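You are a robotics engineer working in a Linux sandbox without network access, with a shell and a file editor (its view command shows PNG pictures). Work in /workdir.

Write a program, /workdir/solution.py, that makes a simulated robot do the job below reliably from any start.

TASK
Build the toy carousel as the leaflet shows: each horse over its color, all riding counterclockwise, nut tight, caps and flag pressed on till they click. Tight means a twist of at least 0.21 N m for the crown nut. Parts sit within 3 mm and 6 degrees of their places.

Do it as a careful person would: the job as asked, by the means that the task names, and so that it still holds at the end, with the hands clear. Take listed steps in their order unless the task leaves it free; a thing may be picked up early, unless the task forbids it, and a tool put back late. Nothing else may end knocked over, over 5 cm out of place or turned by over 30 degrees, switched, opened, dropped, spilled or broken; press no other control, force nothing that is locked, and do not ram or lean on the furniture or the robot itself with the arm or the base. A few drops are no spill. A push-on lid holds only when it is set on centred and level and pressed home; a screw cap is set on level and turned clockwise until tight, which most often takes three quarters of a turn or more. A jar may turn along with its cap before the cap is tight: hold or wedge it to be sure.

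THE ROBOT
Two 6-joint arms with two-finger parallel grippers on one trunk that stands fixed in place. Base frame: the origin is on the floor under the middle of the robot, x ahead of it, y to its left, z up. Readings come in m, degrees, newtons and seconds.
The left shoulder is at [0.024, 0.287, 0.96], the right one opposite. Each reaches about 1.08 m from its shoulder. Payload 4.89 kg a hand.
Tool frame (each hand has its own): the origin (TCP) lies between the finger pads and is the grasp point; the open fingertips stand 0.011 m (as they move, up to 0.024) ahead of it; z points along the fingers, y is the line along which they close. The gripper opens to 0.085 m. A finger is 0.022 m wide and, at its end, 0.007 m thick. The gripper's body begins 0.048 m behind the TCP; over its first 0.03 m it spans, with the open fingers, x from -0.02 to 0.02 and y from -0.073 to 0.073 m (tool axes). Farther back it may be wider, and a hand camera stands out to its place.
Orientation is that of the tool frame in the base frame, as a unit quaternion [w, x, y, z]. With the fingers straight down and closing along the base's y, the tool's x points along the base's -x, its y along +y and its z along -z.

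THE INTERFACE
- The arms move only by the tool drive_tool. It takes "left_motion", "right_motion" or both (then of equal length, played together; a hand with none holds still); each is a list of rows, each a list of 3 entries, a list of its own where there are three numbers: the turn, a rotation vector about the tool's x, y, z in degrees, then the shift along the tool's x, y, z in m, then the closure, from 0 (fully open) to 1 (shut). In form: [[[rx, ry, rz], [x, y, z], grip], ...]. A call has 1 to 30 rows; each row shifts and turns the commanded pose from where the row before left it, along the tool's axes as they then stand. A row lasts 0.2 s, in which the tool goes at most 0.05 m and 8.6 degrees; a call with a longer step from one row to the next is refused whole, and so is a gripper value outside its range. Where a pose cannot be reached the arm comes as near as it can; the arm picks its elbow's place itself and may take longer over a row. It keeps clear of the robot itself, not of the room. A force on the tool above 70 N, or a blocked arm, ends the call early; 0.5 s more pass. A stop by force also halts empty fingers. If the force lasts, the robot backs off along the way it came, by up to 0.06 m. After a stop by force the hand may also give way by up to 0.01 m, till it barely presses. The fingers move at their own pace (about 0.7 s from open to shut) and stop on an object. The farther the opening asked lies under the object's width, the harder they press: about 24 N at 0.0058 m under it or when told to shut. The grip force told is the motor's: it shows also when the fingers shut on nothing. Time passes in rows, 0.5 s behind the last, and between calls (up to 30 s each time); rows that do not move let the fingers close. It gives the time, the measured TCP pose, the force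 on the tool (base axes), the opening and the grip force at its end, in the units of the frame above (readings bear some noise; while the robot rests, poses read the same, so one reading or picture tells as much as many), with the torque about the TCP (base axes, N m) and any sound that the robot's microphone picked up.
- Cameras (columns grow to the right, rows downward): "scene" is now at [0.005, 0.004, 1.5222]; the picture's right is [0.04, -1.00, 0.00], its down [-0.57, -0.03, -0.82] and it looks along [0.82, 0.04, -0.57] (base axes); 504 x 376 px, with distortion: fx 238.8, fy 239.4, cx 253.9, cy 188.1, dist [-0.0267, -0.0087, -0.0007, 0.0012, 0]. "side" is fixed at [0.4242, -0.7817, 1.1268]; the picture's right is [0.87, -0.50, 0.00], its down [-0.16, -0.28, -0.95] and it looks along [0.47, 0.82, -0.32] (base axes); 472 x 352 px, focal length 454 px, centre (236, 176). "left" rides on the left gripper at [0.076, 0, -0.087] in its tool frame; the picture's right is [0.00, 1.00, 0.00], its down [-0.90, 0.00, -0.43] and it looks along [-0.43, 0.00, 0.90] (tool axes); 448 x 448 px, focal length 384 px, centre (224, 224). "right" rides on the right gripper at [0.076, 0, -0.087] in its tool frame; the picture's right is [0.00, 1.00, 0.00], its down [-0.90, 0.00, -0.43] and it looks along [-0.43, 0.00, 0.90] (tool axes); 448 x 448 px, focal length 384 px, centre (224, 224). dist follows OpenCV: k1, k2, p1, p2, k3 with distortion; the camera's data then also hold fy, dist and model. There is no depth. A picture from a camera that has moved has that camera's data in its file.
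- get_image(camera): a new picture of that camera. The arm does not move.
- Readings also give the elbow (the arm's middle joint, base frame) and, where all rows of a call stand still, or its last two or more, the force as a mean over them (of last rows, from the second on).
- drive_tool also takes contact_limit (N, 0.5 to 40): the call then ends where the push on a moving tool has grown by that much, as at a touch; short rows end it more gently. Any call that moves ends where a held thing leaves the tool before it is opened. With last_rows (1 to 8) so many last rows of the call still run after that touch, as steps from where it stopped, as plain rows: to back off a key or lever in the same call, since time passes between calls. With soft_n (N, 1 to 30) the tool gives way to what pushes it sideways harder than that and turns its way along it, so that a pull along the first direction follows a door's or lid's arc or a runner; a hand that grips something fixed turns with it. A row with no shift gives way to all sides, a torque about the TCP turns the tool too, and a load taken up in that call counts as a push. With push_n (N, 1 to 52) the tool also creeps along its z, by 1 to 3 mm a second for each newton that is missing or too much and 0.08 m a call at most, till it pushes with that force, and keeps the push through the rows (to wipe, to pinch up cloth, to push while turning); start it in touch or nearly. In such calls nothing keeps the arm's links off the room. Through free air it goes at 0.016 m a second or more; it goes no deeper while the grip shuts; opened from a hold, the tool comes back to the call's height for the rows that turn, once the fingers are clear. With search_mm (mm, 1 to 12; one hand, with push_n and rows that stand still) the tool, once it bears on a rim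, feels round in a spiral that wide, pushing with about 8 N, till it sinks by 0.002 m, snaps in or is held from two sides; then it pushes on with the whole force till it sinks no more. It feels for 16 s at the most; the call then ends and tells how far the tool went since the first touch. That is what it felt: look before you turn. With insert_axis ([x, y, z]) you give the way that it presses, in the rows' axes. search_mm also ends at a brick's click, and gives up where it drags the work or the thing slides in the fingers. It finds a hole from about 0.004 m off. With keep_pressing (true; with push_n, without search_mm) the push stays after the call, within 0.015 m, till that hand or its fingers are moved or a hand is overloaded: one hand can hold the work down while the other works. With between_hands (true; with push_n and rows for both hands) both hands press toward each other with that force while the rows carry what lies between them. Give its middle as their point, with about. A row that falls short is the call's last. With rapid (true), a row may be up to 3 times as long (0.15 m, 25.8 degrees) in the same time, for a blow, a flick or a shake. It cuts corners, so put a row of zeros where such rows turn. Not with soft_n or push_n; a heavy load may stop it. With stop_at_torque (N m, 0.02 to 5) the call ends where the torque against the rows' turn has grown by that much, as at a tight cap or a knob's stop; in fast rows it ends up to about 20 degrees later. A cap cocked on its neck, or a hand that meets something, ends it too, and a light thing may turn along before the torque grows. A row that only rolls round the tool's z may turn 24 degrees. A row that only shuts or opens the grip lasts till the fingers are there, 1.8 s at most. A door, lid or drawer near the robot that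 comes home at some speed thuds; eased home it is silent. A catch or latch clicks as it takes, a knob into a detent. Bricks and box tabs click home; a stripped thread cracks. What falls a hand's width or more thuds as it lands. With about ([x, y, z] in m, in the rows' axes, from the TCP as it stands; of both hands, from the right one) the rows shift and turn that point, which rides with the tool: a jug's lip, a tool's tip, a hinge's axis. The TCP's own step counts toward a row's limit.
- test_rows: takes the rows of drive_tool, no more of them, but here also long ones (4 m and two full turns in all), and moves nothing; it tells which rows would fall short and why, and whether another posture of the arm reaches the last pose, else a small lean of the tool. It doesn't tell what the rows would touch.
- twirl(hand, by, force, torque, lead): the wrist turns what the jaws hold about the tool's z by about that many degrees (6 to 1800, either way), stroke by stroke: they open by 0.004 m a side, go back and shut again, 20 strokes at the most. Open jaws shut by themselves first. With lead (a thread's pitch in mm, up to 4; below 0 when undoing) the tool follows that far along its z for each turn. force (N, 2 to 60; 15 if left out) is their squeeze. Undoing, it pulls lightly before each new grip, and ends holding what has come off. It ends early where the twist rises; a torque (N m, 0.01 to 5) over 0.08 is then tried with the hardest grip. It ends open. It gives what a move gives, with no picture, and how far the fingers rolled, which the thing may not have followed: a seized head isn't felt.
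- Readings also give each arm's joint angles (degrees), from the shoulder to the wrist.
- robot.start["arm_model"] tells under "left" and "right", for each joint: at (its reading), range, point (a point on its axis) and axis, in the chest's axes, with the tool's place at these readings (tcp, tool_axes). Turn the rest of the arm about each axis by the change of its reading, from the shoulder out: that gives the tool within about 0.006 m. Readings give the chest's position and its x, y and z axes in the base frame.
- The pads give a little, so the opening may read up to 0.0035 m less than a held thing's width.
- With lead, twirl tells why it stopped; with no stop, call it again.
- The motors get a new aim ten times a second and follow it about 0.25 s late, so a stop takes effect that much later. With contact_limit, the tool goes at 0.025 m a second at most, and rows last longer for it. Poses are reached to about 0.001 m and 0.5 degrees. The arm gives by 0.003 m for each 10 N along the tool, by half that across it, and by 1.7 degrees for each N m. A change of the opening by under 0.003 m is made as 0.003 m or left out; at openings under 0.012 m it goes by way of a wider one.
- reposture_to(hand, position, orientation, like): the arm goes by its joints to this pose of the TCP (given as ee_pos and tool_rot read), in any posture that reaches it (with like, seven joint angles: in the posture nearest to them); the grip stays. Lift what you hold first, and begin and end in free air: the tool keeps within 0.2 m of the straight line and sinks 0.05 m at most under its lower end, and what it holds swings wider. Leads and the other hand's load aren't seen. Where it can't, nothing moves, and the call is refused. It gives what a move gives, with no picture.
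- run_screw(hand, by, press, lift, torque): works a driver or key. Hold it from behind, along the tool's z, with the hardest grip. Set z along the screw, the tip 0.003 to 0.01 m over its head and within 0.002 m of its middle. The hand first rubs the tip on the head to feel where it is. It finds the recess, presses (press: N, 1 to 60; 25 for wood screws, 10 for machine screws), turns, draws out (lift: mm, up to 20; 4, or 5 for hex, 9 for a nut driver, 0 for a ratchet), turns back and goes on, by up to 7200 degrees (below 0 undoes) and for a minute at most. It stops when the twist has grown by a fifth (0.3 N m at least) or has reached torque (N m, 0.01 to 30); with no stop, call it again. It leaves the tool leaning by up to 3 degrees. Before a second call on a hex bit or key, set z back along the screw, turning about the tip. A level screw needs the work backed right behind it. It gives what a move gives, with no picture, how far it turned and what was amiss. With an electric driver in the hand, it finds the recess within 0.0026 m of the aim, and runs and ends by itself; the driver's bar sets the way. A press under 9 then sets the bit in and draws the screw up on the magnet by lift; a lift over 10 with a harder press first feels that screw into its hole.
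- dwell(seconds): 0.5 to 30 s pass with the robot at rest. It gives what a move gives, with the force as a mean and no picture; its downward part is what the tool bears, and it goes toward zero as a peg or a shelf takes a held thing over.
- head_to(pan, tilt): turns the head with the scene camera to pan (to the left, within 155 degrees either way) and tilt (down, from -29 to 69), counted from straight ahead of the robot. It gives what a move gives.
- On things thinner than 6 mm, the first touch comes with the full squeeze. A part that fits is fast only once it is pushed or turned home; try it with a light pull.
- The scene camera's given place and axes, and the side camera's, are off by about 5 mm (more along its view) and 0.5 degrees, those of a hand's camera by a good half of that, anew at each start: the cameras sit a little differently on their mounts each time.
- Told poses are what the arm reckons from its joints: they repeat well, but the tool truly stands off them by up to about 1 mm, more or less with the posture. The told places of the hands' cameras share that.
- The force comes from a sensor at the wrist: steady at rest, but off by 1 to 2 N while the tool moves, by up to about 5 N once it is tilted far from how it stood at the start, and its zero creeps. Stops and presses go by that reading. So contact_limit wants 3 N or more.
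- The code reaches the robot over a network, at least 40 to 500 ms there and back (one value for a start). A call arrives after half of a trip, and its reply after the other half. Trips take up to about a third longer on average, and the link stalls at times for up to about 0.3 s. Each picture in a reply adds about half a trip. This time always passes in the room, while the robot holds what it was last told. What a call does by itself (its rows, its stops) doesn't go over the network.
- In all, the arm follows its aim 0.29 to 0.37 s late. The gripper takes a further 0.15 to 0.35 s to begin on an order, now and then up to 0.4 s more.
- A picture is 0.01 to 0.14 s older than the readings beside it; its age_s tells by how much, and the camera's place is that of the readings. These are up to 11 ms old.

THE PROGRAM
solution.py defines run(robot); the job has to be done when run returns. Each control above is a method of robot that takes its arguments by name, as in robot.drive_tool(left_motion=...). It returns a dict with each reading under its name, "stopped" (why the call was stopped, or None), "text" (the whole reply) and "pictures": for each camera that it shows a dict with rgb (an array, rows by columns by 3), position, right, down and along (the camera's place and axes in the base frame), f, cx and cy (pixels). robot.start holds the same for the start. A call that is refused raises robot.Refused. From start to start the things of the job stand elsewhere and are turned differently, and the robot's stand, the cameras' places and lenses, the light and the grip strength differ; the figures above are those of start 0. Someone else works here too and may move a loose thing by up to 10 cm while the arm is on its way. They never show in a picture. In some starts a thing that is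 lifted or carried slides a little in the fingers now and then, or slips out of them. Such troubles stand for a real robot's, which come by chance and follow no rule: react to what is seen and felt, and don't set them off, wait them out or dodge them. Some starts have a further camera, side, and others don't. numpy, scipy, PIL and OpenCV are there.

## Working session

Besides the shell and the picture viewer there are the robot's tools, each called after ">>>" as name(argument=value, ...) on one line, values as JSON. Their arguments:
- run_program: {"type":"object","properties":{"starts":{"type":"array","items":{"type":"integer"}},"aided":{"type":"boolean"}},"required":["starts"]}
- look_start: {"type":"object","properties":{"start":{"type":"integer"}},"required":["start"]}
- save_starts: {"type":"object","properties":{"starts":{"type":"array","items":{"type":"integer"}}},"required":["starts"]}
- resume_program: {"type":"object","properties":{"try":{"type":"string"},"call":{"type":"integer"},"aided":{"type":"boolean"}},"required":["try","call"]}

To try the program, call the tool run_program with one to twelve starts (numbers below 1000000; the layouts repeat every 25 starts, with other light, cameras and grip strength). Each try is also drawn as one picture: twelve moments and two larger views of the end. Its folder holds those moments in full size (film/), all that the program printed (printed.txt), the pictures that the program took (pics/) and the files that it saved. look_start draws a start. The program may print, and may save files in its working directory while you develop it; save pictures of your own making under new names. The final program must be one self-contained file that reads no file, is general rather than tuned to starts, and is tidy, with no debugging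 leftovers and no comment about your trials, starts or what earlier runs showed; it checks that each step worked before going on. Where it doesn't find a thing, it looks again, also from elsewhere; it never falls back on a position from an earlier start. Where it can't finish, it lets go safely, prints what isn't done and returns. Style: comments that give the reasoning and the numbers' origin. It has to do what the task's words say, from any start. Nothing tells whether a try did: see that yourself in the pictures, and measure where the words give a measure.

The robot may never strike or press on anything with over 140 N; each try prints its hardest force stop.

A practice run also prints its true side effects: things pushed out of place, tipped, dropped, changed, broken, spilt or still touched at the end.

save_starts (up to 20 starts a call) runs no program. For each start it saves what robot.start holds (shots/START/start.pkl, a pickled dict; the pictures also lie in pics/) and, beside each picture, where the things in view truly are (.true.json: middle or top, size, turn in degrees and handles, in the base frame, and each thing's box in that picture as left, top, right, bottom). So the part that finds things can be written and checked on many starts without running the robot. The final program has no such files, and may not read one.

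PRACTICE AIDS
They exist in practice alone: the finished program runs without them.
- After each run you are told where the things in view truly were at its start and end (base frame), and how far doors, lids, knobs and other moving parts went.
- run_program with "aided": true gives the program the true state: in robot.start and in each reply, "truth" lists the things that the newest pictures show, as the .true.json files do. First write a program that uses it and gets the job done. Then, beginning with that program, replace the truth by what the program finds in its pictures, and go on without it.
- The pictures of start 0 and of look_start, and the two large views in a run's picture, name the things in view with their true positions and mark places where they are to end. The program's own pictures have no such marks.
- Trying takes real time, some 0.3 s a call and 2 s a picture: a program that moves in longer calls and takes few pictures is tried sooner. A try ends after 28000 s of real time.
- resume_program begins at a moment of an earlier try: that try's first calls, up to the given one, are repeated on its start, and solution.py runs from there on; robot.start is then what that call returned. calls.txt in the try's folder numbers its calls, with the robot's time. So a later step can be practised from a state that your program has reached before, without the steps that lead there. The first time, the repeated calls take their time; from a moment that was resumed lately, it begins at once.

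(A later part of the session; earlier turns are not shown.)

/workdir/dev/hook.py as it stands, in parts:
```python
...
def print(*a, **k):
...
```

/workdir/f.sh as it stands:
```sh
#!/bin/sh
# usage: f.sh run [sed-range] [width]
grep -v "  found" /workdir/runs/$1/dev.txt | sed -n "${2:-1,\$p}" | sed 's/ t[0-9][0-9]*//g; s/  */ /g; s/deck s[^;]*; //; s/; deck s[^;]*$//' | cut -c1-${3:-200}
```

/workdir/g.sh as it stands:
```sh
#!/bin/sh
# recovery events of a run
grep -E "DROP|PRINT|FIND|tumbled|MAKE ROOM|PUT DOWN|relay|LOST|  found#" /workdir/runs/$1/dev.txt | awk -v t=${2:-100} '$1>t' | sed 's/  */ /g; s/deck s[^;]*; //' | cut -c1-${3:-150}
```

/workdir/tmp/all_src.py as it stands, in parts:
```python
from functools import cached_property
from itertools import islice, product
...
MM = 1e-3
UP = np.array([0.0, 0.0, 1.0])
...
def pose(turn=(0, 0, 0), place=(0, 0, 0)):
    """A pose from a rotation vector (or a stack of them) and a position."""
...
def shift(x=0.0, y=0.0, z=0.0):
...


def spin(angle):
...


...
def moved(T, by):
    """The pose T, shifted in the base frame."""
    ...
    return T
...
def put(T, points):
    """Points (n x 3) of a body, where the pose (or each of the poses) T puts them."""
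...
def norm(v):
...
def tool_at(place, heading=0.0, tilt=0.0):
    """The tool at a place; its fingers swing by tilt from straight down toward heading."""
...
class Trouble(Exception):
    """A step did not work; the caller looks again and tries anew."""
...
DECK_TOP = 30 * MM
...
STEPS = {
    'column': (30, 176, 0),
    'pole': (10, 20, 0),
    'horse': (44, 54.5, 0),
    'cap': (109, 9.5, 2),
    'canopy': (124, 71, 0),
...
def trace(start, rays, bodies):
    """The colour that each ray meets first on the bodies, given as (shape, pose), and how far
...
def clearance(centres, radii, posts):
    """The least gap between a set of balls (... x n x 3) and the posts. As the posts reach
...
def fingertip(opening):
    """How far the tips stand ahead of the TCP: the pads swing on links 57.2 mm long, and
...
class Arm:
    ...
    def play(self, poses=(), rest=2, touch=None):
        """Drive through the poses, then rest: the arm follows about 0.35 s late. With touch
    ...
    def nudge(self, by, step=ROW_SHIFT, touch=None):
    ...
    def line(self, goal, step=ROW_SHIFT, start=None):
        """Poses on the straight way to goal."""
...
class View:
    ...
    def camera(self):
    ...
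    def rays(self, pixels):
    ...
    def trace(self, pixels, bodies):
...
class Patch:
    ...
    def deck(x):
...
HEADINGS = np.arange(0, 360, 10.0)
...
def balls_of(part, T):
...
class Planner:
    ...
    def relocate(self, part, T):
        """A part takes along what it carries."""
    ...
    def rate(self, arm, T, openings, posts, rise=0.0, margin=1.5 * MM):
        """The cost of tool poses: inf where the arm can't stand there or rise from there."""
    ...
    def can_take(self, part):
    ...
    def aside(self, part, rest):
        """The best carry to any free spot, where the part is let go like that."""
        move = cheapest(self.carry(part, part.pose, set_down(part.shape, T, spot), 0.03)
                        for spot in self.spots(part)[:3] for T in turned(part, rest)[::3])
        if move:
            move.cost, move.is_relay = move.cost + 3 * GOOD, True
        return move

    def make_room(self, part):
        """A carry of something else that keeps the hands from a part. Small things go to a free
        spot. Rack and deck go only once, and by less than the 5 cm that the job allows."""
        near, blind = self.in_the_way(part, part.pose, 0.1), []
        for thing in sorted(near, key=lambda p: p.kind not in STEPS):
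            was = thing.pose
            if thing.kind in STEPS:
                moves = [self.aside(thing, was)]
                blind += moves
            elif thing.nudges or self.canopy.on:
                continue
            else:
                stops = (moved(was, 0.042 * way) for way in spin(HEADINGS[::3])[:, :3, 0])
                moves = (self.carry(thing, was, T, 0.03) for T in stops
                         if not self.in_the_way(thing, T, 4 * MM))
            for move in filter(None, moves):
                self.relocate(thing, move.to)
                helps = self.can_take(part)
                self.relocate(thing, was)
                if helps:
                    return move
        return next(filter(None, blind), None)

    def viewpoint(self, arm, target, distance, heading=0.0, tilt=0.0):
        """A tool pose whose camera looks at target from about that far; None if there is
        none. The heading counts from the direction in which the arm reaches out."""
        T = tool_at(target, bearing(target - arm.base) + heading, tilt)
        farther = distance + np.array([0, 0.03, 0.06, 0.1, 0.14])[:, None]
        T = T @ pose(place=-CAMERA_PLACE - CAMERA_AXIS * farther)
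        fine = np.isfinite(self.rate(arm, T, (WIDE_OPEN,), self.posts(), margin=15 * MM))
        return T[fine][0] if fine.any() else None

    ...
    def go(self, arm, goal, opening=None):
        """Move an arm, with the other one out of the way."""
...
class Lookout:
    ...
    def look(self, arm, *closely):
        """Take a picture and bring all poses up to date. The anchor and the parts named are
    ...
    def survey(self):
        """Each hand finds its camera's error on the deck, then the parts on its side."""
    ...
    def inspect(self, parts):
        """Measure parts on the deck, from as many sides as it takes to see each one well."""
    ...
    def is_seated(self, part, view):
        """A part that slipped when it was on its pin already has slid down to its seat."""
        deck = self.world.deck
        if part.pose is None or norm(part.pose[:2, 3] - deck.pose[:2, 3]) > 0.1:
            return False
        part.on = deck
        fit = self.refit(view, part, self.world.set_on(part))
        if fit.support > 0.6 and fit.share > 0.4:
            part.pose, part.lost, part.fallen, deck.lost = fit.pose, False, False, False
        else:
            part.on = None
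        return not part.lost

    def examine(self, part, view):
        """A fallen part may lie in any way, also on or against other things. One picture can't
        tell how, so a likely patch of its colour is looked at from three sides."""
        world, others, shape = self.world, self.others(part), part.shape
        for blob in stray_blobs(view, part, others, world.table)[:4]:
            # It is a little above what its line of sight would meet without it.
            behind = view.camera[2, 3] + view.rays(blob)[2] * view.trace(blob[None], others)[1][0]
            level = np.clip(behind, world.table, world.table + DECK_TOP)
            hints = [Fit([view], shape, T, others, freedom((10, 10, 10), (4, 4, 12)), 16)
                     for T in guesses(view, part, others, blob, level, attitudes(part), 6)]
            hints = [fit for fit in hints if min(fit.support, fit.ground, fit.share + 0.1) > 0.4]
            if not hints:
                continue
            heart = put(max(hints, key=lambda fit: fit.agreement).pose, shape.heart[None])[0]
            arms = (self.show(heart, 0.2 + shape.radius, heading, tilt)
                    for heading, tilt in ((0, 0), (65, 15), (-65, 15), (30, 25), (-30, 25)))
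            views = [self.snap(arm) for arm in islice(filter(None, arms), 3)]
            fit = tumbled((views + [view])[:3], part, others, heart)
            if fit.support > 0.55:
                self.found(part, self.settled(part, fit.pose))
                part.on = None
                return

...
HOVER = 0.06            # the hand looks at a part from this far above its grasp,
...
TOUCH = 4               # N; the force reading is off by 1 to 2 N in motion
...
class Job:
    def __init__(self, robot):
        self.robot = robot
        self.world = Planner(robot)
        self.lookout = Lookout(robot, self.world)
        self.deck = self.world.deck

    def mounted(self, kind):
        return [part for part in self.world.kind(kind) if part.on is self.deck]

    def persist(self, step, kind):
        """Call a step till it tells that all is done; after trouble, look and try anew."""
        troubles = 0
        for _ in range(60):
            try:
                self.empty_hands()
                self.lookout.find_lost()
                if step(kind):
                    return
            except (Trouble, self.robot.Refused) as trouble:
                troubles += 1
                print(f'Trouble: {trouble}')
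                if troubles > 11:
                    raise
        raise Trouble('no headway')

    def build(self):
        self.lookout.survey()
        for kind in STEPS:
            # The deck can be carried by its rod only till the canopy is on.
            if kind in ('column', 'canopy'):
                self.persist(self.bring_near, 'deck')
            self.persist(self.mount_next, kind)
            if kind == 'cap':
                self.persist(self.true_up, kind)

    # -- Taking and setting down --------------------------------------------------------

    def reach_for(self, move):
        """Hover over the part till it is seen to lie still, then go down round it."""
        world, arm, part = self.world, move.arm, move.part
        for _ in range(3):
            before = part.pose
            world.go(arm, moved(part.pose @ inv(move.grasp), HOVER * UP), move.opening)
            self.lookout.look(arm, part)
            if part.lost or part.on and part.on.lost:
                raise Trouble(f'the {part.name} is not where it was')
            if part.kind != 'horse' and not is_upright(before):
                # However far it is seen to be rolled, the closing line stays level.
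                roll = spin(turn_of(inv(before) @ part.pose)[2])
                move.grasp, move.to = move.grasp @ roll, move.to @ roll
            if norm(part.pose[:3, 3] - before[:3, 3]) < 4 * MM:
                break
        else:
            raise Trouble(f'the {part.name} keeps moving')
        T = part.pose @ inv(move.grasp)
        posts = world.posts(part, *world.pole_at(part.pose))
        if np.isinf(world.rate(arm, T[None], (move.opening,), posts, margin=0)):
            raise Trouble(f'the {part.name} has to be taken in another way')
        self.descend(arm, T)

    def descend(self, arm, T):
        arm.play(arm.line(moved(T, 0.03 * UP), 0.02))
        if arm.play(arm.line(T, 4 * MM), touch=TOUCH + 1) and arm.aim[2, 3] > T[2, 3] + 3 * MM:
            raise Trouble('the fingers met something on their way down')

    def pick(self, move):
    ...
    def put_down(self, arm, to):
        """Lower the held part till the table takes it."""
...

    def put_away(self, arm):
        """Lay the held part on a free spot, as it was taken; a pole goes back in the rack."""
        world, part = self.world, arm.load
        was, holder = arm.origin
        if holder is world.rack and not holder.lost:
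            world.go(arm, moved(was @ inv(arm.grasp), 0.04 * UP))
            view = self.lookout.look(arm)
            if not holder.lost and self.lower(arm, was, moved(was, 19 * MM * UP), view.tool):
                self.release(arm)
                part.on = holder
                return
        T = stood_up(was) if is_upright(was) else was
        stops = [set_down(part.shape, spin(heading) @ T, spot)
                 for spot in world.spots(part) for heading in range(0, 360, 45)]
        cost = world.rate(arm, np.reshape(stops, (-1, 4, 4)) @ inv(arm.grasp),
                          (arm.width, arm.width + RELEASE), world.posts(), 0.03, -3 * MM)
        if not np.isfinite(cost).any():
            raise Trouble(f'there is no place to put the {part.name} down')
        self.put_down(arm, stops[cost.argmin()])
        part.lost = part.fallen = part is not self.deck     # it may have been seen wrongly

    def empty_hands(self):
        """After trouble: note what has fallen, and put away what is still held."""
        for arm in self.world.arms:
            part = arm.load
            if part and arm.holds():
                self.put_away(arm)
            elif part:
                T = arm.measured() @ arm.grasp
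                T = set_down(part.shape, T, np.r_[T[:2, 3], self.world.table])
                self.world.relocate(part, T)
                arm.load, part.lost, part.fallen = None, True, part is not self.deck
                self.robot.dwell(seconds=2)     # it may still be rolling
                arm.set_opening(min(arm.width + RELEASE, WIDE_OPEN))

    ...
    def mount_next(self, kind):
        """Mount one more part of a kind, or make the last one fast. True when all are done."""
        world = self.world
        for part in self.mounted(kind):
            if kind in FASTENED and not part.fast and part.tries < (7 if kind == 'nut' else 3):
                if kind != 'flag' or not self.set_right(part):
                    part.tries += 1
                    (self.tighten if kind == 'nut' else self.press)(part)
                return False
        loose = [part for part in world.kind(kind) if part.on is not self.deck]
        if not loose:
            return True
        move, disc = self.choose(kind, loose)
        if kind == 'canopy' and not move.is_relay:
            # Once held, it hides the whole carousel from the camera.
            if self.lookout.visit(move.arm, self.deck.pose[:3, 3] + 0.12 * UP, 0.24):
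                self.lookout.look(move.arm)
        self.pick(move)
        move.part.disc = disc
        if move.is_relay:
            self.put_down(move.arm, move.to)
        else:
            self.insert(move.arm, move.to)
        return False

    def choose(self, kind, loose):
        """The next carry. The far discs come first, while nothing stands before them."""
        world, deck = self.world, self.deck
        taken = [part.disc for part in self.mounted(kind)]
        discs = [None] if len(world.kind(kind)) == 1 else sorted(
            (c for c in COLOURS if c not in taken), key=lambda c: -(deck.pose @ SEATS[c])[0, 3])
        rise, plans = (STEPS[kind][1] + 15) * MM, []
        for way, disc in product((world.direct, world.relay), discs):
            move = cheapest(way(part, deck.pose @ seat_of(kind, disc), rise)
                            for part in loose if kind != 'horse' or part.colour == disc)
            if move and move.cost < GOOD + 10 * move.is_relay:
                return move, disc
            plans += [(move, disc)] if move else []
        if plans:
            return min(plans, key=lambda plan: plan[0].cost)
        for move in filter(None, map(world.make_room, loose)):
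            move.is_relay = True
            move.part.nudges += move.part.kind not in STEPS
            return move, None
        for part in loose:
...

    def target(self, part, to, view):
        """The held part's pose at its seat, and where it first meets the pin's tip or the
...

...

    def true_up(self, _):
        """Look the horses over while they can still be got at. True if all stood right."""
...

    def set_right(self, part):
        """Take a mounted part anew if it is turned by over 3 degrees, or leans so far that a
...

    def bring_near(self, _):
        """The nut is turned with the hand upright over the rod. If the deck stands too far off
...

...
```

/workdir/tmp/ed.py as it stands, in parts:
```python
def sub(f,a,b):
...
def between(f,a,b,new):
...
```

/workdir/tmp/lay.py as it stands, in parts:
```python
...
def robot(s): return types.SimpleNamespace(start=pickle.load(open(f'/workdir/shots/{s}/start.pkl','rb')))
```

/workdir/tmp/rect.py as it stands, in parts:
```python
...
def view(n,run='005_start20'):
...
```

```bash
cd /workdir; for s in 45 46 47 48; do echo == $s; ./g.sh 018_start$s 105 170 | head -48; done
```

```text
== 45
 147.6 DROP pole@green row 9 of 15 [922.6 18.2 863.3]
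 147.6 PRINT Trouble: dropped on purpose
 151.4 FIND pole@green
 168.6 tumbled#28 3 s0.98 a0.64 g0.86 h0.99 [990.5 -29.4 748.5] l90 4s
 168.6 found#28 pole@green [990.5 -29.4 748.5] lean 90 E[0.7 0.2 1.2] t91
 189.0 DROP pole@green row 4 of 16 [ 911.2 -185.4 855.4]
 189.0 PRINT Trouble: dropped on purpose
 192.9 FIND pole@green
 215.9 tumbled#33 3 s0.99 a0.68 g0.88 h1.00 [ 911.3 -186.4 744.1] l6 4s
 215.9 found#33 pole@green [ 911.3 -186.4 744.1] lean 6 E[ 0.7 -1. -0.9] t5
 336.6 DROP pole@blue row 6 of 12 [ 905.1 -209.6 791.8]
 336.6 PRINT Trouble: dropped on purpose
 340.4 FIND pole@blue
 358.9 tumbled#47 3 s0.95 a0.59 g0.90 h1.00 [ 864.3 -256.8 747.3] l91 4s
 358.9 found#47 pole@blue [ 864.3 -256.8 747.3] lean 91 E[ 0.2 0.3 -1.1] t90
 395.1 MAKE ROOM pole@green ('deck', array([812.6, 86.2, 739.4])) 3s
 395.1 PLAN deck None left cost 0.3 relay tilt 0/0 3.6s
 416.8 PUT DOWN deck [812.6 86.2 739.4]
 551.5 DROP white horse row 9 of 22 [ 819. -108.1 906.9]
 551.5 PRINT Trouble: dropped on purpose
 555.2 FIND white horse
 583.6 tumbled#63 3 s0.90 a0.62 g0.87 h1.00 [ 795.3 -108.2 747.2] l90 23s
 583.6 found#63 white horse [ 795.3 -108.2 747.2] lean 90 E[ 0.3 -1.1 -1. ] t90 y-0
 685.1 DROP pink horse row 6 of 12 [712.3 22.7 837. ]
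 685.1 PRINT Trouble: dropped on purpose
 689.1 FIND pink horse
 726.2 tumbled#71 3 s0.97 a0.65 g0.73 h1.00 [684. -15.1 747.2] l90 25s
 726.2 found#71 pink horse [684. -15.1 747.2] lean 90 E[ 0. -1. -1.] t90 y0
 726.2 PLAN green horse green right cost 6.6 relay tilt 0/0 9.0s
 768.5 PUT DOWN green horse [ 660.4 -150.3 740.6]
 823.7 PLAN white horse white right cost 17.6 relay tilt 53/38 6.7s
 850.5 PUT DOWN white horse [ 700.1 -129.5 740.6]
 857.2 PRINT Trouble: the white horse slipped out of the fingers
 861.1 FIND white horse
 884.7 tumbled#81 3 s0.89 a0.57 g0.88 h1.00 [ 704.3 -140. 747.7] l90 27s
 884.7 found#81 white horse [ 704.3 -140. 747.7] lean 90 E[ 0.8 -0.7 -0.6] t90 y-1
 884.7 PLAN white horse white right cost 17.4 relay tilt 45/45 6.9s
 926.4 PUT DOWN white horse [ 700.1 -129.5 739.8]
 980.6 PLAN pink horse pink right cost 17.4 relay tilt 45/45 6.0s
1002.4 PUT DOWN pink horse [660.3 -29.6 739.1]
1085.0 DROP cap@green row 9 of 22 [705.9 58.1 945. ]
1085.0 PRINT Trouble: dropped on purpose
1089.0 FIND cap@green
1125.1 tumbled#101 3 s1.00 a0.72 g0.90 h1.00 [699.1 322.8 749.5] l93 2s
1125.1 found#101 cap@green [699.1 322.8 749.5] lean 93 E[0.4 0.4 1. ] t90
1217.6 DROP cap@white row 5 of 20 [ 842.4 -253.4 790.3]
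1217.6 PRINT Trouble: dropped on purpose
1221.4 FIND cap@white
== 46
 111.0 DROP column row 3 of 13 [671.6 236.3 780.2]
 111.0 PRINT Trouble: dropped on purpose
 115.5 FIND column
 134.9 tumbled#25 3 s0.96 a0.62 g0.92 h1.00 [647.2 248.4 845.2] l180 6s
 134.9 found#25 column [647.2 248.3 740.2] lean 0 E[-0.8 -1.7 -0.3] t0
 352.7 DROP pole@pink row 7 of 13 [830. -17.6 819.4]
 352.7 PRINT Trouble: dropped on purpose
 357.1 FIND pole@pink
 377.0 tumbled#45 3 s0.91 a0.54 g0.86 h1.00 [853. -51.1 776.4] l91 4s
 377.0 found#45 pole@pink [853. -51.1 776.4] lean 91 E[-0.9 2.1 -1.7] t91
 377.0 PLAN pole pink left cost 20.6 relay tilt 1/0 10.0s
 413.3 PUT DOWN pole [666.8 126.2 745.6]
 429.9 FIND pole@pink
 450.3 tumbled#51 3 s0.97 a0.64 g0.94 h1.00 [666.8 125.4 747.8] l90 3s
 450.3 found#51 pole@pink [666.8 125.4 747.8] lean 90 E[-1. -0.8 0.9] t91
 632.2 DROP blue horse row 7 of 18 [784.6 -74.5 822.7]
 632.2 PRINT Trouble: dropped on purpose
 636.5 FIND blue horse
 663.8 tumbled#66 3 s0.96 a0.65 g0.81 h1.00 [739.8 -67.9 746.4] l90 23s
 663.8 found#66 blue horse [739.8 -67.9 746.4] lean 90 E[-1.1 0.4 -1.5] t90 y0
 706.1 DROP pink horse row 3 of 11 [ 756.6 -167.8 773.4]
 706.1 PRINT Trouble: dropped on purpose
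 710.5 FIND pink horse
 736.9 tumbled#71 3 s0.97 a0.61 g0.85 h1.00 [ 742.7 -196.6 739.3] l0 26s
 736.9 found#71 pink horse [ 742.7 -196.6 738.5] lean 0 E[-0.4 0.9 -0.8] t0 y0
 814.9 PLAN green horse green right cost 6.9 relay tilt 0/0 8.9s
 839.1 PUT DOWN green horse [660.5 170. 738.5]
 903.5 PLAN blue horse blue right cost 18.1 relay tilt 0/0 17.1s
 942.0 PUT DOWN blue horse [691.2 -84.7 748.2]
 958.2 FIND blue horse
 985.9 tumbled#85 3 s0.95 a0.64 g0.85 h1.00 [690.2 -84.3 746.8] l90 23s
 985.9 found#85 blue horse [690.2 -84.3 746.8] lean 90 E[ 0.1 0.4 -1.3] t90 y0
 985.9 PLAN blue horse blue right cost 16.4 relay tilt 53/38 5.7s
1028.3 PUT DOWN blue horse [ 719.8 -100.4 738.5]
1161.8 DROP cap@yellow row 3 of 17 [628.7 -90.4 820.6]
1161.8 PRINT Trouble: dropped on purpose
1166.1 FIND cap@yellow
1185.9 tumbled#98 3 s1.00 a0.68 g0.92 h1.00 [620.8 -57.5 746.5] l89 2s
1185.9 found#98 cap@yellow [620.8 -57.5 746.5] lean 89 E[-0.6 0.4 -1.3] t90
1250.8 DROP cap@white row 10 of 15 [866.7 82.4 909.3]
1250.8 PRINT Trouble: dropped on purpose
1255.0 FIND cap@white
1285.1 tumbled#107 3 s0.95 a0.68 g1.00 h1.00 [871.6 59.3 770.4] l1 3s
1285.1 found#107 cap@white [871.6 59.3 770.4] lean 0 E[ -3.4 -41.7 -78.4] t0
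1340.3 PLAN cap blue right cost 14.8 relay tilt 51/37 3.1s
1358.6 PUT DOWN cap [660. 0. 741.2]
1414.2 MAKE ROOM cap@white None 0s
1414.2 PRINT Trouble: no way was found to bring a cap to its place
== 47
 251.4 DROP pole@white row 12 of 22 [824.5 68.3 956.5]
 251.4 PRINT Trouble: dropped on purpose
 255.4 FIND pole@white
 287.9 tumbled#37 3 s0.90 a0.54 g0.77 h1.00 [948.1 -36.1 746.7] l90 5s
 287.9 found#37 pole@white [948.1 -36.1 746.7] lean 90 E[-0.5 -1.2 -0.7] t90
 321.7 PLAN pole pink right cost 17.3 relay tilt 8/8 3.0s
 338.9 PUT DOWN pole [ 663.5 -265.9 746.3]
 352.0 FIND pole@pink
 358.7 look#43 r c156 0.9s white horse s0.07 h0.97 n29 d[0. 0. 0.] l0.0 E[ -7.8 -23.3 23.9] t90 y69 LOST
 371.2 tumbled#46 3 s0.98 a0.61 g0.92 h1.00 [ 663.2 -267.4 747.4] l91 4s
 371.2 found#46 pole@pink [ 663.2 -267.4 747.4] lean 91 E[-0. -1.6 -0.8] t90
 371.2 FIND white horse
 399.6 tumbled#50 3 s0.89 a0.62 g0.79 h1.00 [868.1 -54.7 747.4] l90 23s
 399.6 found#50 white horse [868.1 -54.7 747.4] lean 90 E[-0.9 -0.8 -0.6] t90 y-0
 521.1 DROP blue horse row 5 of 19 [809.8 -92. 795.8]
 521.1 PRINT Trouble: dropped on purpose
 525.2 FIND blue horse
 555.2 tumbled#62 3 s0.97 a0.69 g0.80 h1.00 [808.1 -75.4 739.7] l0 24s
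 555.2 found#62 blue horse [808.1 -75.4 739.2] lean 0 E[-0. 0.1 -0.1] t0 y-0
 640.4 DROP pink horse row 5 of 11 [746. -21. 829.9]
 640.4 PRINT Trouble: dropped on purpose
 644.4 FIND pink horse
 680.5 tumbled#70 3 s0.94 a0.62 g0.61 h1.00 [745.8 -17.2 755.5] l98 24s
 680.5 found#70 pink horse [745.8 -17.2 755.5] lean 98 E[-0.5 1.1 -0.1] t98 y-1
 680.5 PLAN green horse green right cost 6.5 relay tilt 0/0 7.0s
 727.1 PUT DOWN green horse [660.4 -90.2 739.2]
 783.7 PLAN white horse white right cost 16.8 relay tilt 45/45 5.6s
 808.9 PUT DOWN white horse [660.1 -90.5 740.7]
 869.2 PLAN pink horse pink right cost 18.5 relay tilt 9/0 16.9s
 907.1 PUT DOWN pink horse [637.9 -34.1 748. ]
 923.5 FIND pink horse
 947.9 tumbled#88 3 s0.97 a0.67 g0.72 h1.00 [638.5 -33.7 747.4] l90 22s
 947.9 found#88 pink horse [638.5 -33.7 747.4] lean 90 E[ 0.6 0.3 -0.9] t90 y0
 947.9 PLAN pink horse pink right cost 16.4 relay tilt 53/38 5.5s
 987.7 PUT DOWN pink horse [670.1 -39.5 739.2]
1074.7 DROP cap@yellow row 11 of 16 [861.1 24.6 902.5]
1074.7 PRINT Trouble: dropped on purpose
1078.8 FIND cap@yellow
1098.8 tumbled#99 3 s0.93 a0.54 g1.00 h1.00 [869.5 80.6 784.9] l134 4s
1098.8 found#99 cap@yellow [869.5 80.6 784.9] lean 134 E[ 15.4 320.2 31.2] t0
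1124.1 DROP cap@yellow row 10 of 10 [898.4 39.7 883. ]
1124.1 PRINT Trouble: dropped on purpose
1128.2 FIND cap@yellow
1177.6 tumbled#108 3 s0.99 a0.64 g0.91 h1.00 [941.1 5.4 745.8] l80 2s
1177.6 found#108 cap@yellow [941.1 5.4 745.8] lean 80 E[ 1. -1.2 -0.8] t90
1241.4 DROP cap@green row 6 of 22 [ 768. -161.2 793.8]
1241.4 PRINT Trouble: dropped on purpose
1245.4 FIND cap@green
== 48
 248.0 DROP pole@green row 4 of 22 [1008.9 -383. 810.7]
 248.0 PRINT Trouble: dropped on purpose
 251.9 FIND pole@green
 262.9 tumbled#38 3 s0.99 a0.74 g0.92 h1.00 [1017.5 -420. 744.7] l1 4s
 262.9 found#38 pole@green [1017.5 -420. 744.7] lean 0 E[ 0.5 1. -0.1] t1
 314.0 DROP pole@white row 6 of 18 [ 994.5 -352.9 834.1]
 314.0 PRINT Trouble: dropped on purpose
 318.3 FIND pole@white
 334.8 tumbled#46 3 s0.91 a0.58 g0.90 h1.00 [1019.1 -398.4 771.1] l90 4s
 334.8 found#46 pole@white [1019.1 -398.4 771.1] lean 90 E[1. 0.5 0.1] t90
 853.3 DROP canopy row 11 of 18 [895. -19.5 961.6]
 853.3 PRINT Trouble: dropped on purpose
 857.5 FIND canopy
 889.2 tumbled#91 3 s0.87 a0.55 g0.73 h1.00 [902.4 1.9 806.8] l40 6s
 889.2 found#91 canopy [902.4 1.9 806.8] lean 40 E[-0.2 1.4 0. ] t40
 889.2 PLAN canopy None left cost 11.0 relay tilt 28/22 2.0s
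 910.9 PUT DOWN canopy [ 720. -320. 739.7]
 999.4 DROP nut row 4 of 11 [732.6 112.4 805. ]
 999.4 PRINT Trouble: dropped on purpose
1003.5 FIND nut
1027.8 tumbled#102 3 s0.99 a0.69 g0.94 h1.00 [679. 158.1 739.8] l1 3s
1027.8 found#102 nut [679. 158.1 739.7] lean 0 
1281.9 PLAN flag None left cost 12.1 relay tilt 1/0 14.2s
1314.3 PUT DOWN flag [648.5 20.1 749.1]
1317.3 DROP flag row 6 of 6 [648.9 20.2 770. ]
1317.3 PRINT Trouble: dropped on purpose
1321.4 FIND flag
1343.3 tumbled#118 3 s0.99 a0.70 g0.91 h1.00 [705.5 30. 749.4] l91 9s
1343.3 found#118 flag [705.5 30. 749.4] lean 91 
1343.3 PLAN flag None left cost 12.1 relay tilt 1/0 20.1s
1383.0 PUT DOWN flag [648.1 19.8 749.2]
1393.5 FIND flag
1430.4 tumbled#124 3 s0.97 a0.68 g0.92 h1.00 [648.2 20.6 749.2] l91 8s
1430.4 found#124 flag [648.2 20.6 749.2] lean 91 
1430.4 PLAN flag None right cost 12.2 relay tilt 53/38 5.8s
1461.8 PUT DOWN flag [661.6 -8. 742.2]
1547.2 PRINT Trouble: stopped in row 4 (right hand): the held thing left the tool; the commanded pose is now the measured one
```

View /workdir/runs/018_start43/film.png

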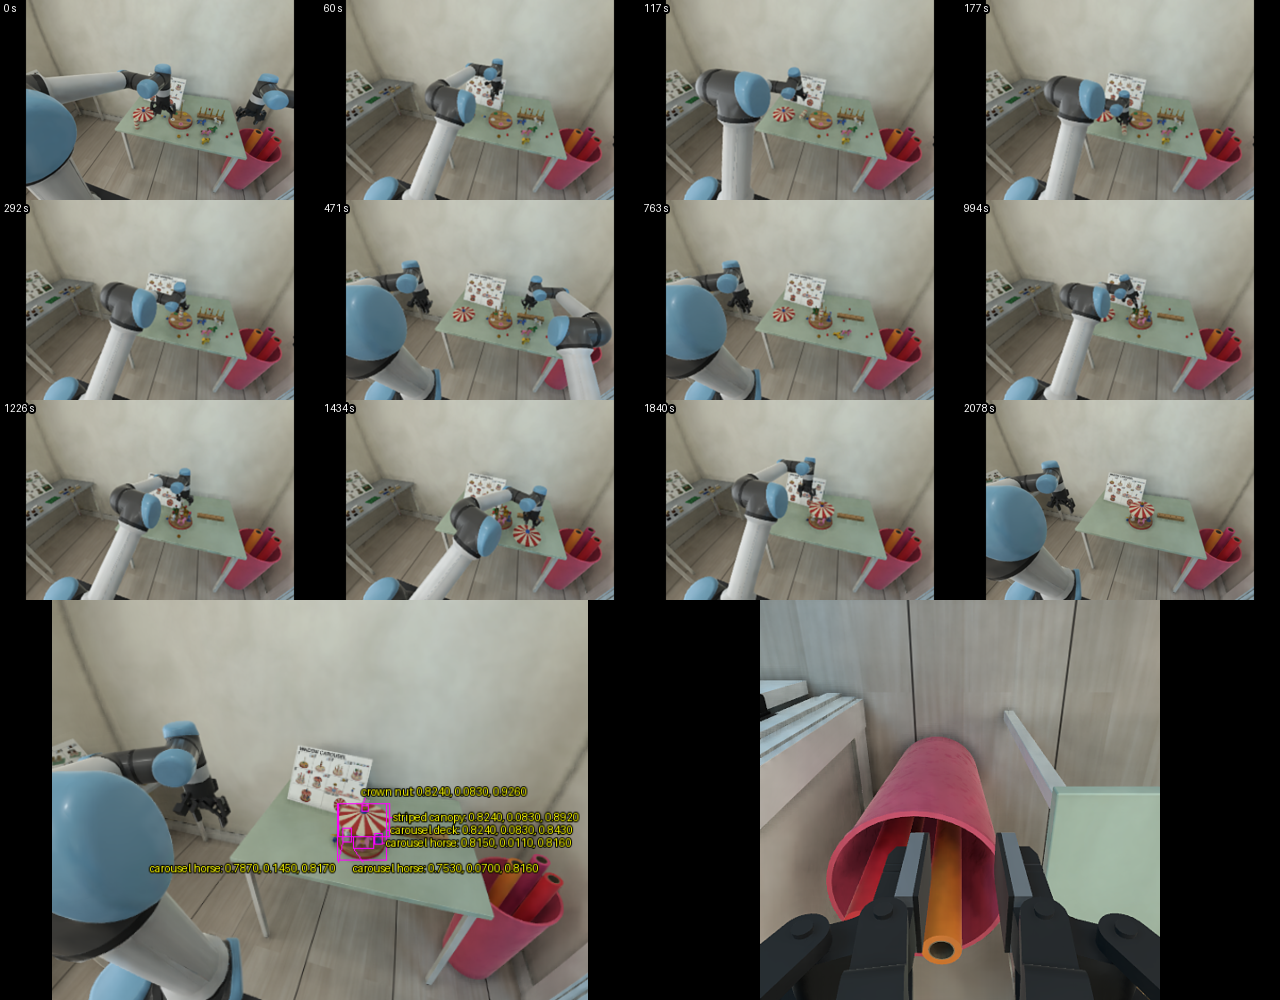

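```bash
cd /workdir; grep -H -E "PRINT.*(slipped|left the tool)" runs/*/dev.txt | cut -c1-150; ls runs | tr '\n' ' '; echo; ./f.sh 018_start48 '3,$p' 220 | tail -22; echo; grep -n -A14 " 850.5" runs/018_start45/dev.txt | cut -c1-250 | head -30
```

```text
runs/011_start25/dev.txt: 391.4 PRINT Trouble: the column slipped out of the fingers
runs/016_start26/dev.txt: 516.4 PRINT Trouble: the green horse slipped out of the fingers
runs/016_start30/dev.txt: 100.3 PRINT Trouble: the column slipped out of the fingers
runs/016_start31/dev.txt: 100.2 PRINT Trouble: the column slipped out of the fingers
runs/018_start45/dev.txt: 857.2 PRINT Trouble: the white horse slipped out of the fingers
runs/018_start48/dev.txt:1547.2 PRINT Trouble: stopped in row 4 (right hand): the held thing left the tool; the commanded pose is now the measured one
004_start0 005_start20 006_start20 007_start20 008_start20 009_start25 009_start26 009_start27 009_start28 009_start29 009_start30 009_start31 009_start32 009_start33 009_start34 009_start35 009_start36 010_start0 011_start25 012_start27 012_start28 013_start27 013_start28 014_start27 014_start28 014_start29 015_start27 016_start25 016_start26 016_start30 016_start31 016_start32 016_start33 017_start37 017_start38 017_start39 017_start40 017_start41 017_start42 018_start43 018_start44 018_start45 018_start46 018_start47 018_start48 
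1495.7 rod [0. 0. 0.]
1497.8 look#129 r c574 0.3s *flag s0.72 h0.94 n144 d[ 0. -0. -0.] l0.2 ; canopy s0.97 h0.81 n100 d[ 0.2 0.2 -0.1] l0.0 E[ 1.3 0.3 -1.1]
1497.8 rod [0. 0. 0.]
1503.9 down4 touch h 9.3 xy-entry [0.1 0. ] xy-seat [0.1 0. ] F [-0.4 0.4 -0.8]
1505.9 down8 free h 3.8 xy-entry [-0.1 0. ] xy-seat [-0.1 0. ] F [-4.2 -2.7 2.9]
1509.2 look#130 r c580 0.3s canopy s0.99 h0.80 n96 d[-0.3 -0. -0.1] l0.0 E[ 1.1 0.2 -1.2] ; flag s0.96 h1.00 n132 d[-1. -2.6 -0.1] l0.0
1513.2 look#131 r c583 0.3s canopy s0.94 h0.77 n101 d[ 0.4 -0.2 -0.1] l0.0 E[ 1.5 0.1 -1.3] ; flag s0.96 h1.00 n127 d[ 0.4 -0.1 -0.1] l0.0
1524.7 look#132 r c590 0.3s canopy s0.96 h0.76 n100 d[-0.3 -0. 0.3] l0.0 E[ 1.1 0.1 -0.9] ; flag s0.95 h1.00 n130 d[-0.4 -0.1 0.3] l0.0
1524.7 SET RIGHT flag
1524.7 PRESS flag
1530.5 look#133 r c594 0.3s canopy s0.97 h0.79 n100 d[ 0.1 -0.1 -0.1] l0.0 E[ 1.3 0. -1. ] ; flag s0.90 h0.98 n115 d[-0.6 0.4 -0.1] l0.0
1535.3 touch z 976.8 F [-0.1 -0.4 -0.2]
1537.0 push z 976.6 F [-0.6 -0.4 1.9]
1538.6 push z 976.3 F [-3.7 -1.2 7.2]
1540.3 push z 975.8 F [-2.2 -1. 10.5]
1541.9 push z 975.7 F [-1.8 -0.9 13.8]
1543.6 push z 975.6 F [-2.3 -1.3 17.1]
1546.1 | 602 drive_tool heard: snap
1546.1 push z 975.2 F [-3.4 -0.6 20.5]
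1547.2 | 603 drive_tool stopped in row 4 (right hand): the held thing left the tool; the commanded pose is now the measured one
1547.2 PRINT Trouble: stopped in row 4 (right hand): the held thing left the tool; the commanded pose is now the measured one
1552.2 END cpu 165

152: 850.5   picked w62.0
153: 850.5   PUT DOWN white horse [ 700.1 -129.5  740.6]
154- 857.2 PRINT Trouble: the white horse slipped out of the fingers
155- 861.1 FIND white horse
156- 867.0   look#78 r c342 0.3s deck s0.97 h0.93 n109 d[-0.4 -0.5  0.1] l0.0 E[ 0.5 -1.2 -0.9] t0 y0
157- 884.7   tumbled#81 3 s0.89 a0.57 g0.88 h1.00 [ 704.3 -140.   747.7] l90 27s
158- 884.7   found#81 white horse [ 704.3 -140.   747.7] lean 90  E[ 0.8 -0.7 -0.6] t90 y-1
159- 884.7 PLAN white horse white right cost 17.4 relay tilt 45/45 6.9s
160- 919.6   look#82 r c351 0.2s white horse s0.93 h1.00 n275 d[-0.5  0.   0. ] l90.4 E[ 0.4 -0.7 -0.6] t90 y-1
161- 926.4   picked w61.6
162- 926.4   PUT DOWN white horse [ 700.1 -129.5  739.8]
163- 932.3   look#83 r c356 0.8s *white horse s0.30 h0.99 n241 d[0. 0. 0.] l0.2 E[ 0.1 -0.2 -0.9] t5 y2 ; deck s0.00 h0.00 n0 d[0. 0. 0.] l0.0 E[ 0.5 -1.2 -0.9] t0 y0
164- 937.7     touch z 761.2 F [ 0.7 -0.2 -0.1]
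165- 940.8 PLAN white horse white right cost 2.8  tilt 23/23 0.4s
166- 949.1   look#84 r c364 0.4s deck s0.98 h0.92 n105 d[ 0.2  0.3 -0.1] l0.0 E[ 0.7 -0.9 -0.9] t0 y1 ; white horse s0.91 h1.00 n209 d[1.1 2.  0. ] l0.2 E[ 0.5 -0.1 -0.2] t0 y-0
167- 955.5   picked w16.0
```

```bash
cd /workdir; for s in 45 46 47; do echo == $s; ./g.sh 018_start$s 1220 170 | head -32; done; cat tmp/v6.py; cat tmp/show.py; sed -n 30,80p tmp/dat.py
```

```text
== 45
1221.4 FIND cap@white
1238.6 tumbled#113 3 s0.11 a0.06 g0.06 h1.00 [ 868.5 -485.5 741.6] l117 3s
1254.0 tumbled#116 3 s0.97 a0.68 g0.92 h1.00 [ 762.7 -232. 747.5] l91 2s
1254.0 found#116 cap@white [ 762.7 -232. 747.5] lean 91 E[ 0.1 -0.6 -0.7] t90
1296.9 PLAN cap blue left cost 14.8 relay tilt 55/37 2.4s
1319.8 PUT DOWN cap [660. 0. 741.8]
1367.2 PLAN cap pink right cost 16.6 relay tilt 46/45 1.1s
1385.0 PUT DOWN cap [660. 0. 744.4]
1457.9 DROP canopy row 3 of 17 [860.7 344.7 785.5]
1457.9 PRINT Trouble: dropped on purpose
1461.8 FIND canopy
1478.0 tumbled#137 3 s0.97 a0.60 g0.88 h1.00 [860.6 344.2 741.2] l0 4s
1478.0 found#137 canopy [860.6 344.2 740.6] lean 0 E[ 0.6 -0.8 0.3] t0
1759.5 PLAN flag None left cost 13.1 relay tilt 22/22 16.0s
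1789.1 PUT DOWN flag [639.5 10.6 750.1]
1803.5 FIND flag
1823.7 tumbled#158 3 s0.94 a0.69 g0.90 h1.00 [639.7 10.1 750.1] l90 7s
1823.7 found#158 flag [639.7 10.1 750.1] lean 90 
1823.7 PLAN flag None right cost 12.2 relay tilt 53/37 4.3s
1852.1 PUT DOWN flag [665.4 -6.1 743.3]
1886.8 DROP flag row 5 of 22 [664.5 -4.8 850.4]
1886.8 PRINT Trouble: dropped on purpose
1890.7 FIND flag
1916.6 tumbled#165 3 s0.96 a0.66 g0.86 h1.00 [733.9 -70.8 748.5] l89 7s
1916.6 found#165 flag [733.9 -70.8 748.5] lean 89 
1916.6 PLAN flag None right cost 12.1 relay tilt 52/37 3.7s
1941.2 PUT DOWN flag [654.5 6. 741.8]
== 46
1250.8 DROP cap@white row 10 of 15 [866.7 82.4 909.3]
1250.8 PRINT Trouble: dropped on purpose
1255.0 FIND cap@white
1285.1 tumbled#107 3 s0.95 a0.68 g1.00 h1.00 [871.6 59.3 770.4] l1 3s
1285.1 found#107 cap@white [871.6 59.3 770.4] lean 0 E[ -3.4 -41.7 -78.4] t0
1340.3 PLAN cap blue right cost 14.8 relay tilt 51/37 3.1s
1358.6 PUT DOWN cap [660. 0. 741.2]
1414.2 MAKE ROOM cap@white None 0s
1414.2 PRINT Trouble: no way was found to bring a cap to its place
1414.2 FIND cap@white
1512.7 DROP canopy row 10 of 18 [844.3 139.3 981.5]
1512.7 PRINT Trouble: dropped on purpose
1517.2 FIND canopy
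1534.6 tumbled#130 3 s0.97 a0.64 g0.91 h1.00 [853.9 165.8 806.2] l40 6s
1534.6 found#130 canopy [853.9 165.8 806.2] lean 40 E[-0.3 -1.6 0.6] t39
1534.6 PLAN canopy None left cost 5.8 relay tilt 17/22 1.7s
1557.9 PUT DOWN canopy [790. 310. 740.2]
1635.4 DROP nut row 5 of 12 [636.3 76.4 889.7]
1635.4 PRINT Trouble: dropped on purpose
1639.8 FIND nut
1656.8 tumbled#141 3 s0.99 a0.68 g0.94 h1.00 [642.2 118.9 752.4] l179 3s
1656.8 found#141 nut [642.2 118.9 752.4] lean 179 
1656.8 PLAN nut None left cost 37.7 relay tilt 6/23 74.5s
1699.1 PUT DOWN nut [656.8 70.3 757.9]
1711.9 FIND nut
1731.7 tumbled#147 3 s0.99 a0.68 g0.93 h1.00 [661. 70.6 752.6] l179 3s
1731.7 found#147 nut [661. 70.6 752.6] lean 179 
1731.7 PLAN nut None left cost 17.7 relay tilt 44/45 7.8s
1756.4 PUT DOWN nut [654.2 -67.6 753.7]
1772.4 FIND nut
1798.1 tumbled#153 3 s0.90 a0.49 g0.93 h1.00 [654.2 -68.5 752.3] l87 2s
1798.1 found#153 nut [654.2 -68.5 752.3] lean 87 
== 47
1241.4 DROP cap@green row 6 of 22 [ 768. -161.2 793.8]
1241.4 PRINT Trouble: dropped on purpose
1245.4 FIND cap@green
1269.0 tumbled#117 3 s0.99 a0.63 g0.92 h1.00 [ 717.3 -183.4 755.6] l178 2s
1269.0 found#117 cap@green [ 717.3 -183.4 755.6] lean 178 
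1306.6 PLAN cap blue right cost 22.2 relay tilt 50/38 81.6s
1350.2 PUT DOWN cap [ 651.8 -139.6 749.9]
1364.0 FIND cap@blue
1382.0 tumbled#126 3 s0.96 a0.67 g0.92 h1.00 [ 648.8 -136.2 748.1] l90 2s
1382.0 found#126 cap@blue [ 648.8 -136.2 748.1] lean 90 E[0. 0.2 0.1] t90
1382.0 PLAN cap blue right cost 14.9 relay tilt 53/38 3.7s
1399.9 PUT DOWN cap [660. 0. 741.9]
1446.2 MAKE ROOM cap@yellow None 3s
1446.2 MAKE ROOM cap@yellow None 57s
1446.2 PRINT Trouble: no way was found to bring a cap to its place
1446.2 FIND cap@yellow
1488.0 FIND cap@yellow
1506.0 tumbled#135 3 s0.96 a0.66 g0.90 h1.00 [946.5 -8.3 748. ] l91 2s
1506.0 found#135 cap@yellow [946.5 -8.3 748. ] lean 91 E[-0.7 -0.2 -0.1] t90
1528.0 MAKE ROOM cap@yellow None 9s
1528.0 PRINT Trouble: no way was found to bring a cap to its place
1528.0 FIND cap@yellow
1553.6 tumbled#140 3 s0.98 a0.68 g0.90 h1.00 [946.4 -8.1 747.9] l90 3s
1553.6 found#140 cap@yellow [946.4 -8.1 747.9] lean 90 E[-0.9 0. -0.1] t90
1553.6 MAKE ROOM cap@yellow None 9s
1553.6 PRINT Trouble: no way was found to bring a cap to its place
1553.6 FIND cap@yellow
1574.2 tumbled#143 3 s0.95 a0.66 g0.89 h1.00 [946.4 -8.5 748.7] l91 2s
1574.2 found#143 cap@yellow [946.4 -8.5 748.7] lean 91 E[-1. -0.5 0.6] t90
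1574.2 MAKE ROOM cap@yellow None 8s
1574.2 PRINT Trouble: no way was found to bring a cap to its place
1574.2 FIND cap@yellow
from dat import *
def why(w,part):
    start=part.pose; around=np.vstack([w.posts(part,*w.pole_at(start))]); own=part.posts(start)
    for width,line,holds,costs in grasps(part.kind,is_upright(start)):
        T=(start@holds).reshape(-1,4,4); T=T[lean(T)>180-STEEPEST]
        if not len(T): print('w%.0f'%(width/MM),line,'none steep'); continue
        res=[]
        for arm in w.arms:
            J=arm.joints(T); ok=arm.reaches(J)
            if not ok.any(): res.append('unreach'); continue
            b=hand_balls(width+ROOM); g,f=w.gaps(arm,J[ok],b,around); g2,_=w.gaps(arm,J[ok],b,own); m=np.minimum(np.minimum(g,g2),f); i=m.argmax()
            res.append('best others %.1f own %.1f floor %.1f | others only %.1f'%(g[i]/MM,g2[i]/MM,f[i]/MM,np.minimum(g,f).max()/MM))
        print('w%.0f'%(width/MM),line,'slant %.2f'%abs(T[0,2,1]),res)
if __name__=='__main__':
  for run,n in (('017_start37',89),('017_start38',58)):
    S=states(run); w,lo,arm,v=restore(S[n]); part=[p for p in w.kind('horse') if not is_upright(p.pose)][0]; print(part.name,part.pose); why(w,part)
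"""python show.py run n n n ..."""
from dat import *
S=states(sys.argv[1]); ns=[int(a) for a in sys.argv[2:]]
montage([restore(S[n])[3].rgb for n in ns],min(len(ns),3))
    return im
def states(run):
    f=open(glob.glob(f'/workdir/runs/*{run}')[-1]+'/states.pkl','rb'); S={}
    while True:
        try: s=pickle.load(f)
        except Exception: return S
        S[s['n']]=s
def restore(s):
    """-> world, lookout, arm, view as they were before that look"""
    r=lay.robot(0); w=Planner(r); lo=Lookout(r,w); arm=w.arms[s['arm']=='right']; arm.eye.__dict__.update(s['eye']); w.table=s['table']
    for p,d in zip(w.parts,s['parts']):
        p.__dict__.update(d); p.on=None if d['on'] is None else w.parts[d['on']]
    if s['load'] is not None: arm.load=w.parts[s['load']]; arm.grasp=s['grasp']
    p=dict(s['pic']); p['rgb']=cv2.imdecode(p['png'],1)[:,:,::-1]; v=View(p,arm.eye,s['width']); arm.aim=v.tool; lo.snap=lambda arm:v
    return w,lo,arm,v
```

```bash
cd /workdir; cp -r src src_v4; cat tmp/ed.py; cd tmp; cat > e8.py <<'EOF'
from ed import *
# --- planner: a shove with the shut fingers
sub('e_plan', '''    def viewpoint(self, arm, target''', '''    def shove(self, part):
        """A stroke of the shut fingers that pushes a part out to where it can be taken: the
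        arm, and the tool's poses at both ends. None if there is none."""
        was, balls, posts = part.pose, balls_of(part, part.pose), self.posts(part)
        floor = max(put(was, part.shape.corners)[:, 2].min(), self.table)
        heart = np.r_[put(was, part.shape.heart[None])[0, :2], floor + 3 * MM]
        tips = np.concatenate([tool_at(heart, HEADINGS, tilt) for tilt in (0, 20, 35, 50, -20)])
        tips = tips @ shift(z=-fingertip(0))
        tips = moved(tips, abs(tips[:, 2, :1]) * 11 * MM * UP)      # half a fingertip's width
        for length in (0.04, 0.08):
            strokes = []
            for way in spin(HEADINGS[::2])[:, :3, 0]:
                steps = np.linspace(0, length, 5)[:, None] * way
                gaps = clearance(balls[:, :3] + steps[:, None], balls[:, 3], posts)
                # The table has to go on well beyond, as the part may roll.
                beyond = norm(self.cells - (heart + steps[-1] + 0.07 * way)[:2]) < 0.02
                if gaps.min() < min(gaps[0], 3 * MM) - 1.5 * MM or not self.bare[beyond].any():
                    continue
                back = way * ((balls[:, :3] - heart) @ way - balls[:, 3] - 15 * MM).min()
                for arm in self.arms:
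                    cost = self.rate(arm, moved(tips, back), (0,), self.posts(), 0.05)
                    for step in steps[1:] + 8 * MM * way:
                        cost += self.rate(arm, moved(tips, back + step), (0,), posts, 0.05)
                    strokes.append((cost.min(), arm, moved(tips[cost.argmin()], back), way))
            for cost, arm, start, way in sorted(strokes, key=lambda stroke: stroke[0]):
                if np.isfinite(cost) and self.would_help(part, part, moved(was, length * way)):
                    return arm, start, moved(start, (length + 8 * MM) * way)
        return None

    def viewpoint(self, arm, target''')
sub('e_plan', '''            for move in filter(None, moves):
                self.relocate(thing, move.to)
                helps = self.can_take(part)
                self.relocate(thing, was)
                if helps:
                    return move
''', '''            for move in filter(None, moves):
                if self.would_help(part, thing, move.to):
                    return move
''')
sub('e_plan', '''    def make_room(self, part):''', '''    def would_help(self, part, thing, T):
        """Whether the part could be taken if the thing were at T."""
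        was = thing.pose
        self.relocate(thing, T)
        helps = self.can_take(part)
        self.relocate(thing, was)
        return helps

    def make_room(self, part):''')
# --- lookout
sub('f_look', '''        if part.pose is None or norm(part.pose[:2, 3] - deck.pose[:2, 3]) > 0.1:
            return False
''', '''        is_taken = any(p.on is deck and p.disc == part.disc for p in self.world.kind(part.kind))
        if is_taken or part.pose is None or norm(part.pose[:2, 3] - deck.pose[:2, 3]) > 0.1:
            return False
''')
sub('f_look', '''            behind = view.camera[2, 3] + view.rays(blob)[2] * view.trace(blob[None], others)[1][0]
            level = np.clip(behind, world.table, world.table + DECK_TOP)
''', '''            (colour,), (distance,) = view.trace(blob[None], others)
            level = view.camera[2, 3] + view.rays(blob)[2] * distance
            if colour != 'stripes':
                level = np.clip(level, world.table, world.table + DECK_TOP)
''')
# --- job
between('g_job', '    def persist(self, step, kind):', '    # -- Taking and setting down', '''    def build(self):
        """Go on step by step. After trouble, look and try anew, a dozen times for each part."""
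        self.lookout.survey()
        troubles = Counter()
        for _ in range(150):
            try:
                self.empty_hands()
                self.find_lost()
                if self.advance():
                    return
            except (Trouble, self.robot.Refused) as trouble:
                print(f'Trouble: {trouble}')
                done = sum(part.on is self.deck for part in self.world.parts)
                troubles[done] += 1
                if troubles[done] > 11:
                    raise
        raise Trouble('no headway')

    def advance(self):
        """Work at the first of the leaflet's steps that isn't done. True when all are."""
        for kind in STEPS:
            # The deck can be carried by its rod only till the canopy is on.
            if kind in ('column', 'canopy') and not self.mounted(kind) and not self.bring_near():
                return False
            if kind == 'canopy' and not self.true_up():
                return False
            if not self.mount_next(kind):
                return False
        return True

    def find_lost(self):
        """What is nowhere to be seen may have got under the canopy."""
        try:
            self.lookout.find_lost()
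        except Trouble:
            if not self.uncover():
                raise
            self.lookout.find_lost()

''')
sub('g_job', '''        self.deck = self.world.deck

''', '''        self.deck = self.world.deck
        self.is_true = False    # the horses were seen to stand right, and nothing hit them since

''')
sub('g_job', '''                arm.load, part.lost, part.fallen = None, True, part is not self.deck
''', '''                arm.load, part.lost, part.fallen = None, True, part is not self.deck
                self.is_true &= norm((T - self.deck.pose)[:2, 3]) > part.shape.radius + 0.2
''')
sub('g_job', '''    def put_away(self, arm):''', '''    def transfer(self, move):
        self.pick(move)
        self.put_down(move.arm, move.to)

    def put_away(self, arm):''')
sub('g_job', '''        move, disc = self.choose(kind, loose)
''', '''        move, disc = self.choose(kind, loose)
        if move is None:
            self.set_free(loose)
            return False
''')
between('g_job', '''        if plans:
            return min(plans''', '    def target(self, part, to, view):', '''        return min(plans, key=lambda plan: plan[0].cost, default=(None, None))

    def set_free(self, parts):
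        """No hand gets at these parts: push one out, or else take away what hems it in."""
        world = self.world
        for part in parts:
            if stroke := part.nudges < 3 and not world.can_take(part) and world.shove(part):
                part.nudges += 1
                return self.shove(part, *stroke)
        for move in filter(None, map(world.make_room, parts)):
            move.part.nudges += move.part.kind not in STEPS
            return self.transfer(move)
        if not self.uncover():
            for part in parts:
                part.lost = part.fallen = True      # it may have been seen wrongly
            raise Trouble(f'no way was found to bring a {parts[0].kind} to its place')

    def shove(self, part, arm, start, end):
        before = part.pose
        self.world.go(arm, moved(start, HOVER * UP), 0.0)
        self.lookout.look(arm)
        if not part.lost and norm((part.pose - before)[:3, 3]) < 4 * MM:
            self.descend(arm, start)
            arm.play(arm.line(end, 5 * MM), touch=2 * TOUCH)
            part.pose = moved(part.pose, (arm.aim - start)[:3, 3])
            part.lost = part.fallen = True

    def uncover(self):
        """Take the canopy off again, if no nut holds it. Tells whether it did."""
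        canopy = self.world.canopy
        is_loose = canopy.on and not canopy.lost and not self.mounted('nut')
        move = is_loose and self.world.aside(canopy, canopy.pose)
        if move:
            self.is_true = False
            self.pick(move)
            move.arm.nudge(STEPS['canopy'][1] * MM * UP, 5 * MM)
            self.put_down(move.arm, move.to)
        return bool(move)

''')
between('g_job', '    def true_up(self, _):', '    def set_right(self, part):', '''    def true_up(self):
        """Look the horses over while they can still be got at. True if all stand right."""
        if not (self.is_true or self.mounted('nut') or self.uncover()):
            self.lookout.inspect(self.mounted('horse'))
            self.is_true = not any([self.set_right(horse) for horse in self.mounted('horse')])
        return self.is_true or bool(self.mounted('nut'))

''')
sub('g_job', 'def bring_near(self, _):', 'def bring_near(self):')
sub('g_job', '''        if move:
            self.pick(move)
            self.put_down(move.arm, move.to)
        return move is None
''', '''        if move:
            self.is_true = False
            self.transfer(move)
        return move is None
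''')
sub('a_geom', 'from functools import', 'from collections import Counter\nfrom functools import')
EOF
python e8.py; grep -n "nudges" ../src/*.py
```

```text
def sub(f,a,b):
    f='/workdir/src/'+f+'.py'; s=open(f).read(); assert s.count(a)==1,(f,a,s.count(a)); open(f,'w').write(s.replace(a,b))
def between(f,a,b,new):
    f='/workdir/src/'+f+'.py'; s=open(f).read(); assert s.count(a)==1,(f,a,s.count(a)); i=s.index(a); j=s.index(b,i); open(f,'w').write(s[:i]+new+s[j:])
../src/b_shapes.py:236:        self.nudges = 0         # and how often it was set right
../src/e_plan.py:286:            elif thing.nudges or self.canopy.on:
../src/g_job.py:229:            if stroke := part.nudges < 3 and not world.can_take(part) and world.shove(part):
../src/g_job.py:230:                part.nudges += 1
../src/g_job.py:233:            move.part.nudges += move.part.kind not in STEPS
../src/g_job.py:477:        move = is_off and part.nudges < 4 and world.carry(part, part.pose, to, 0)
../src/g_job.py:480:        part.nudges += 1
```

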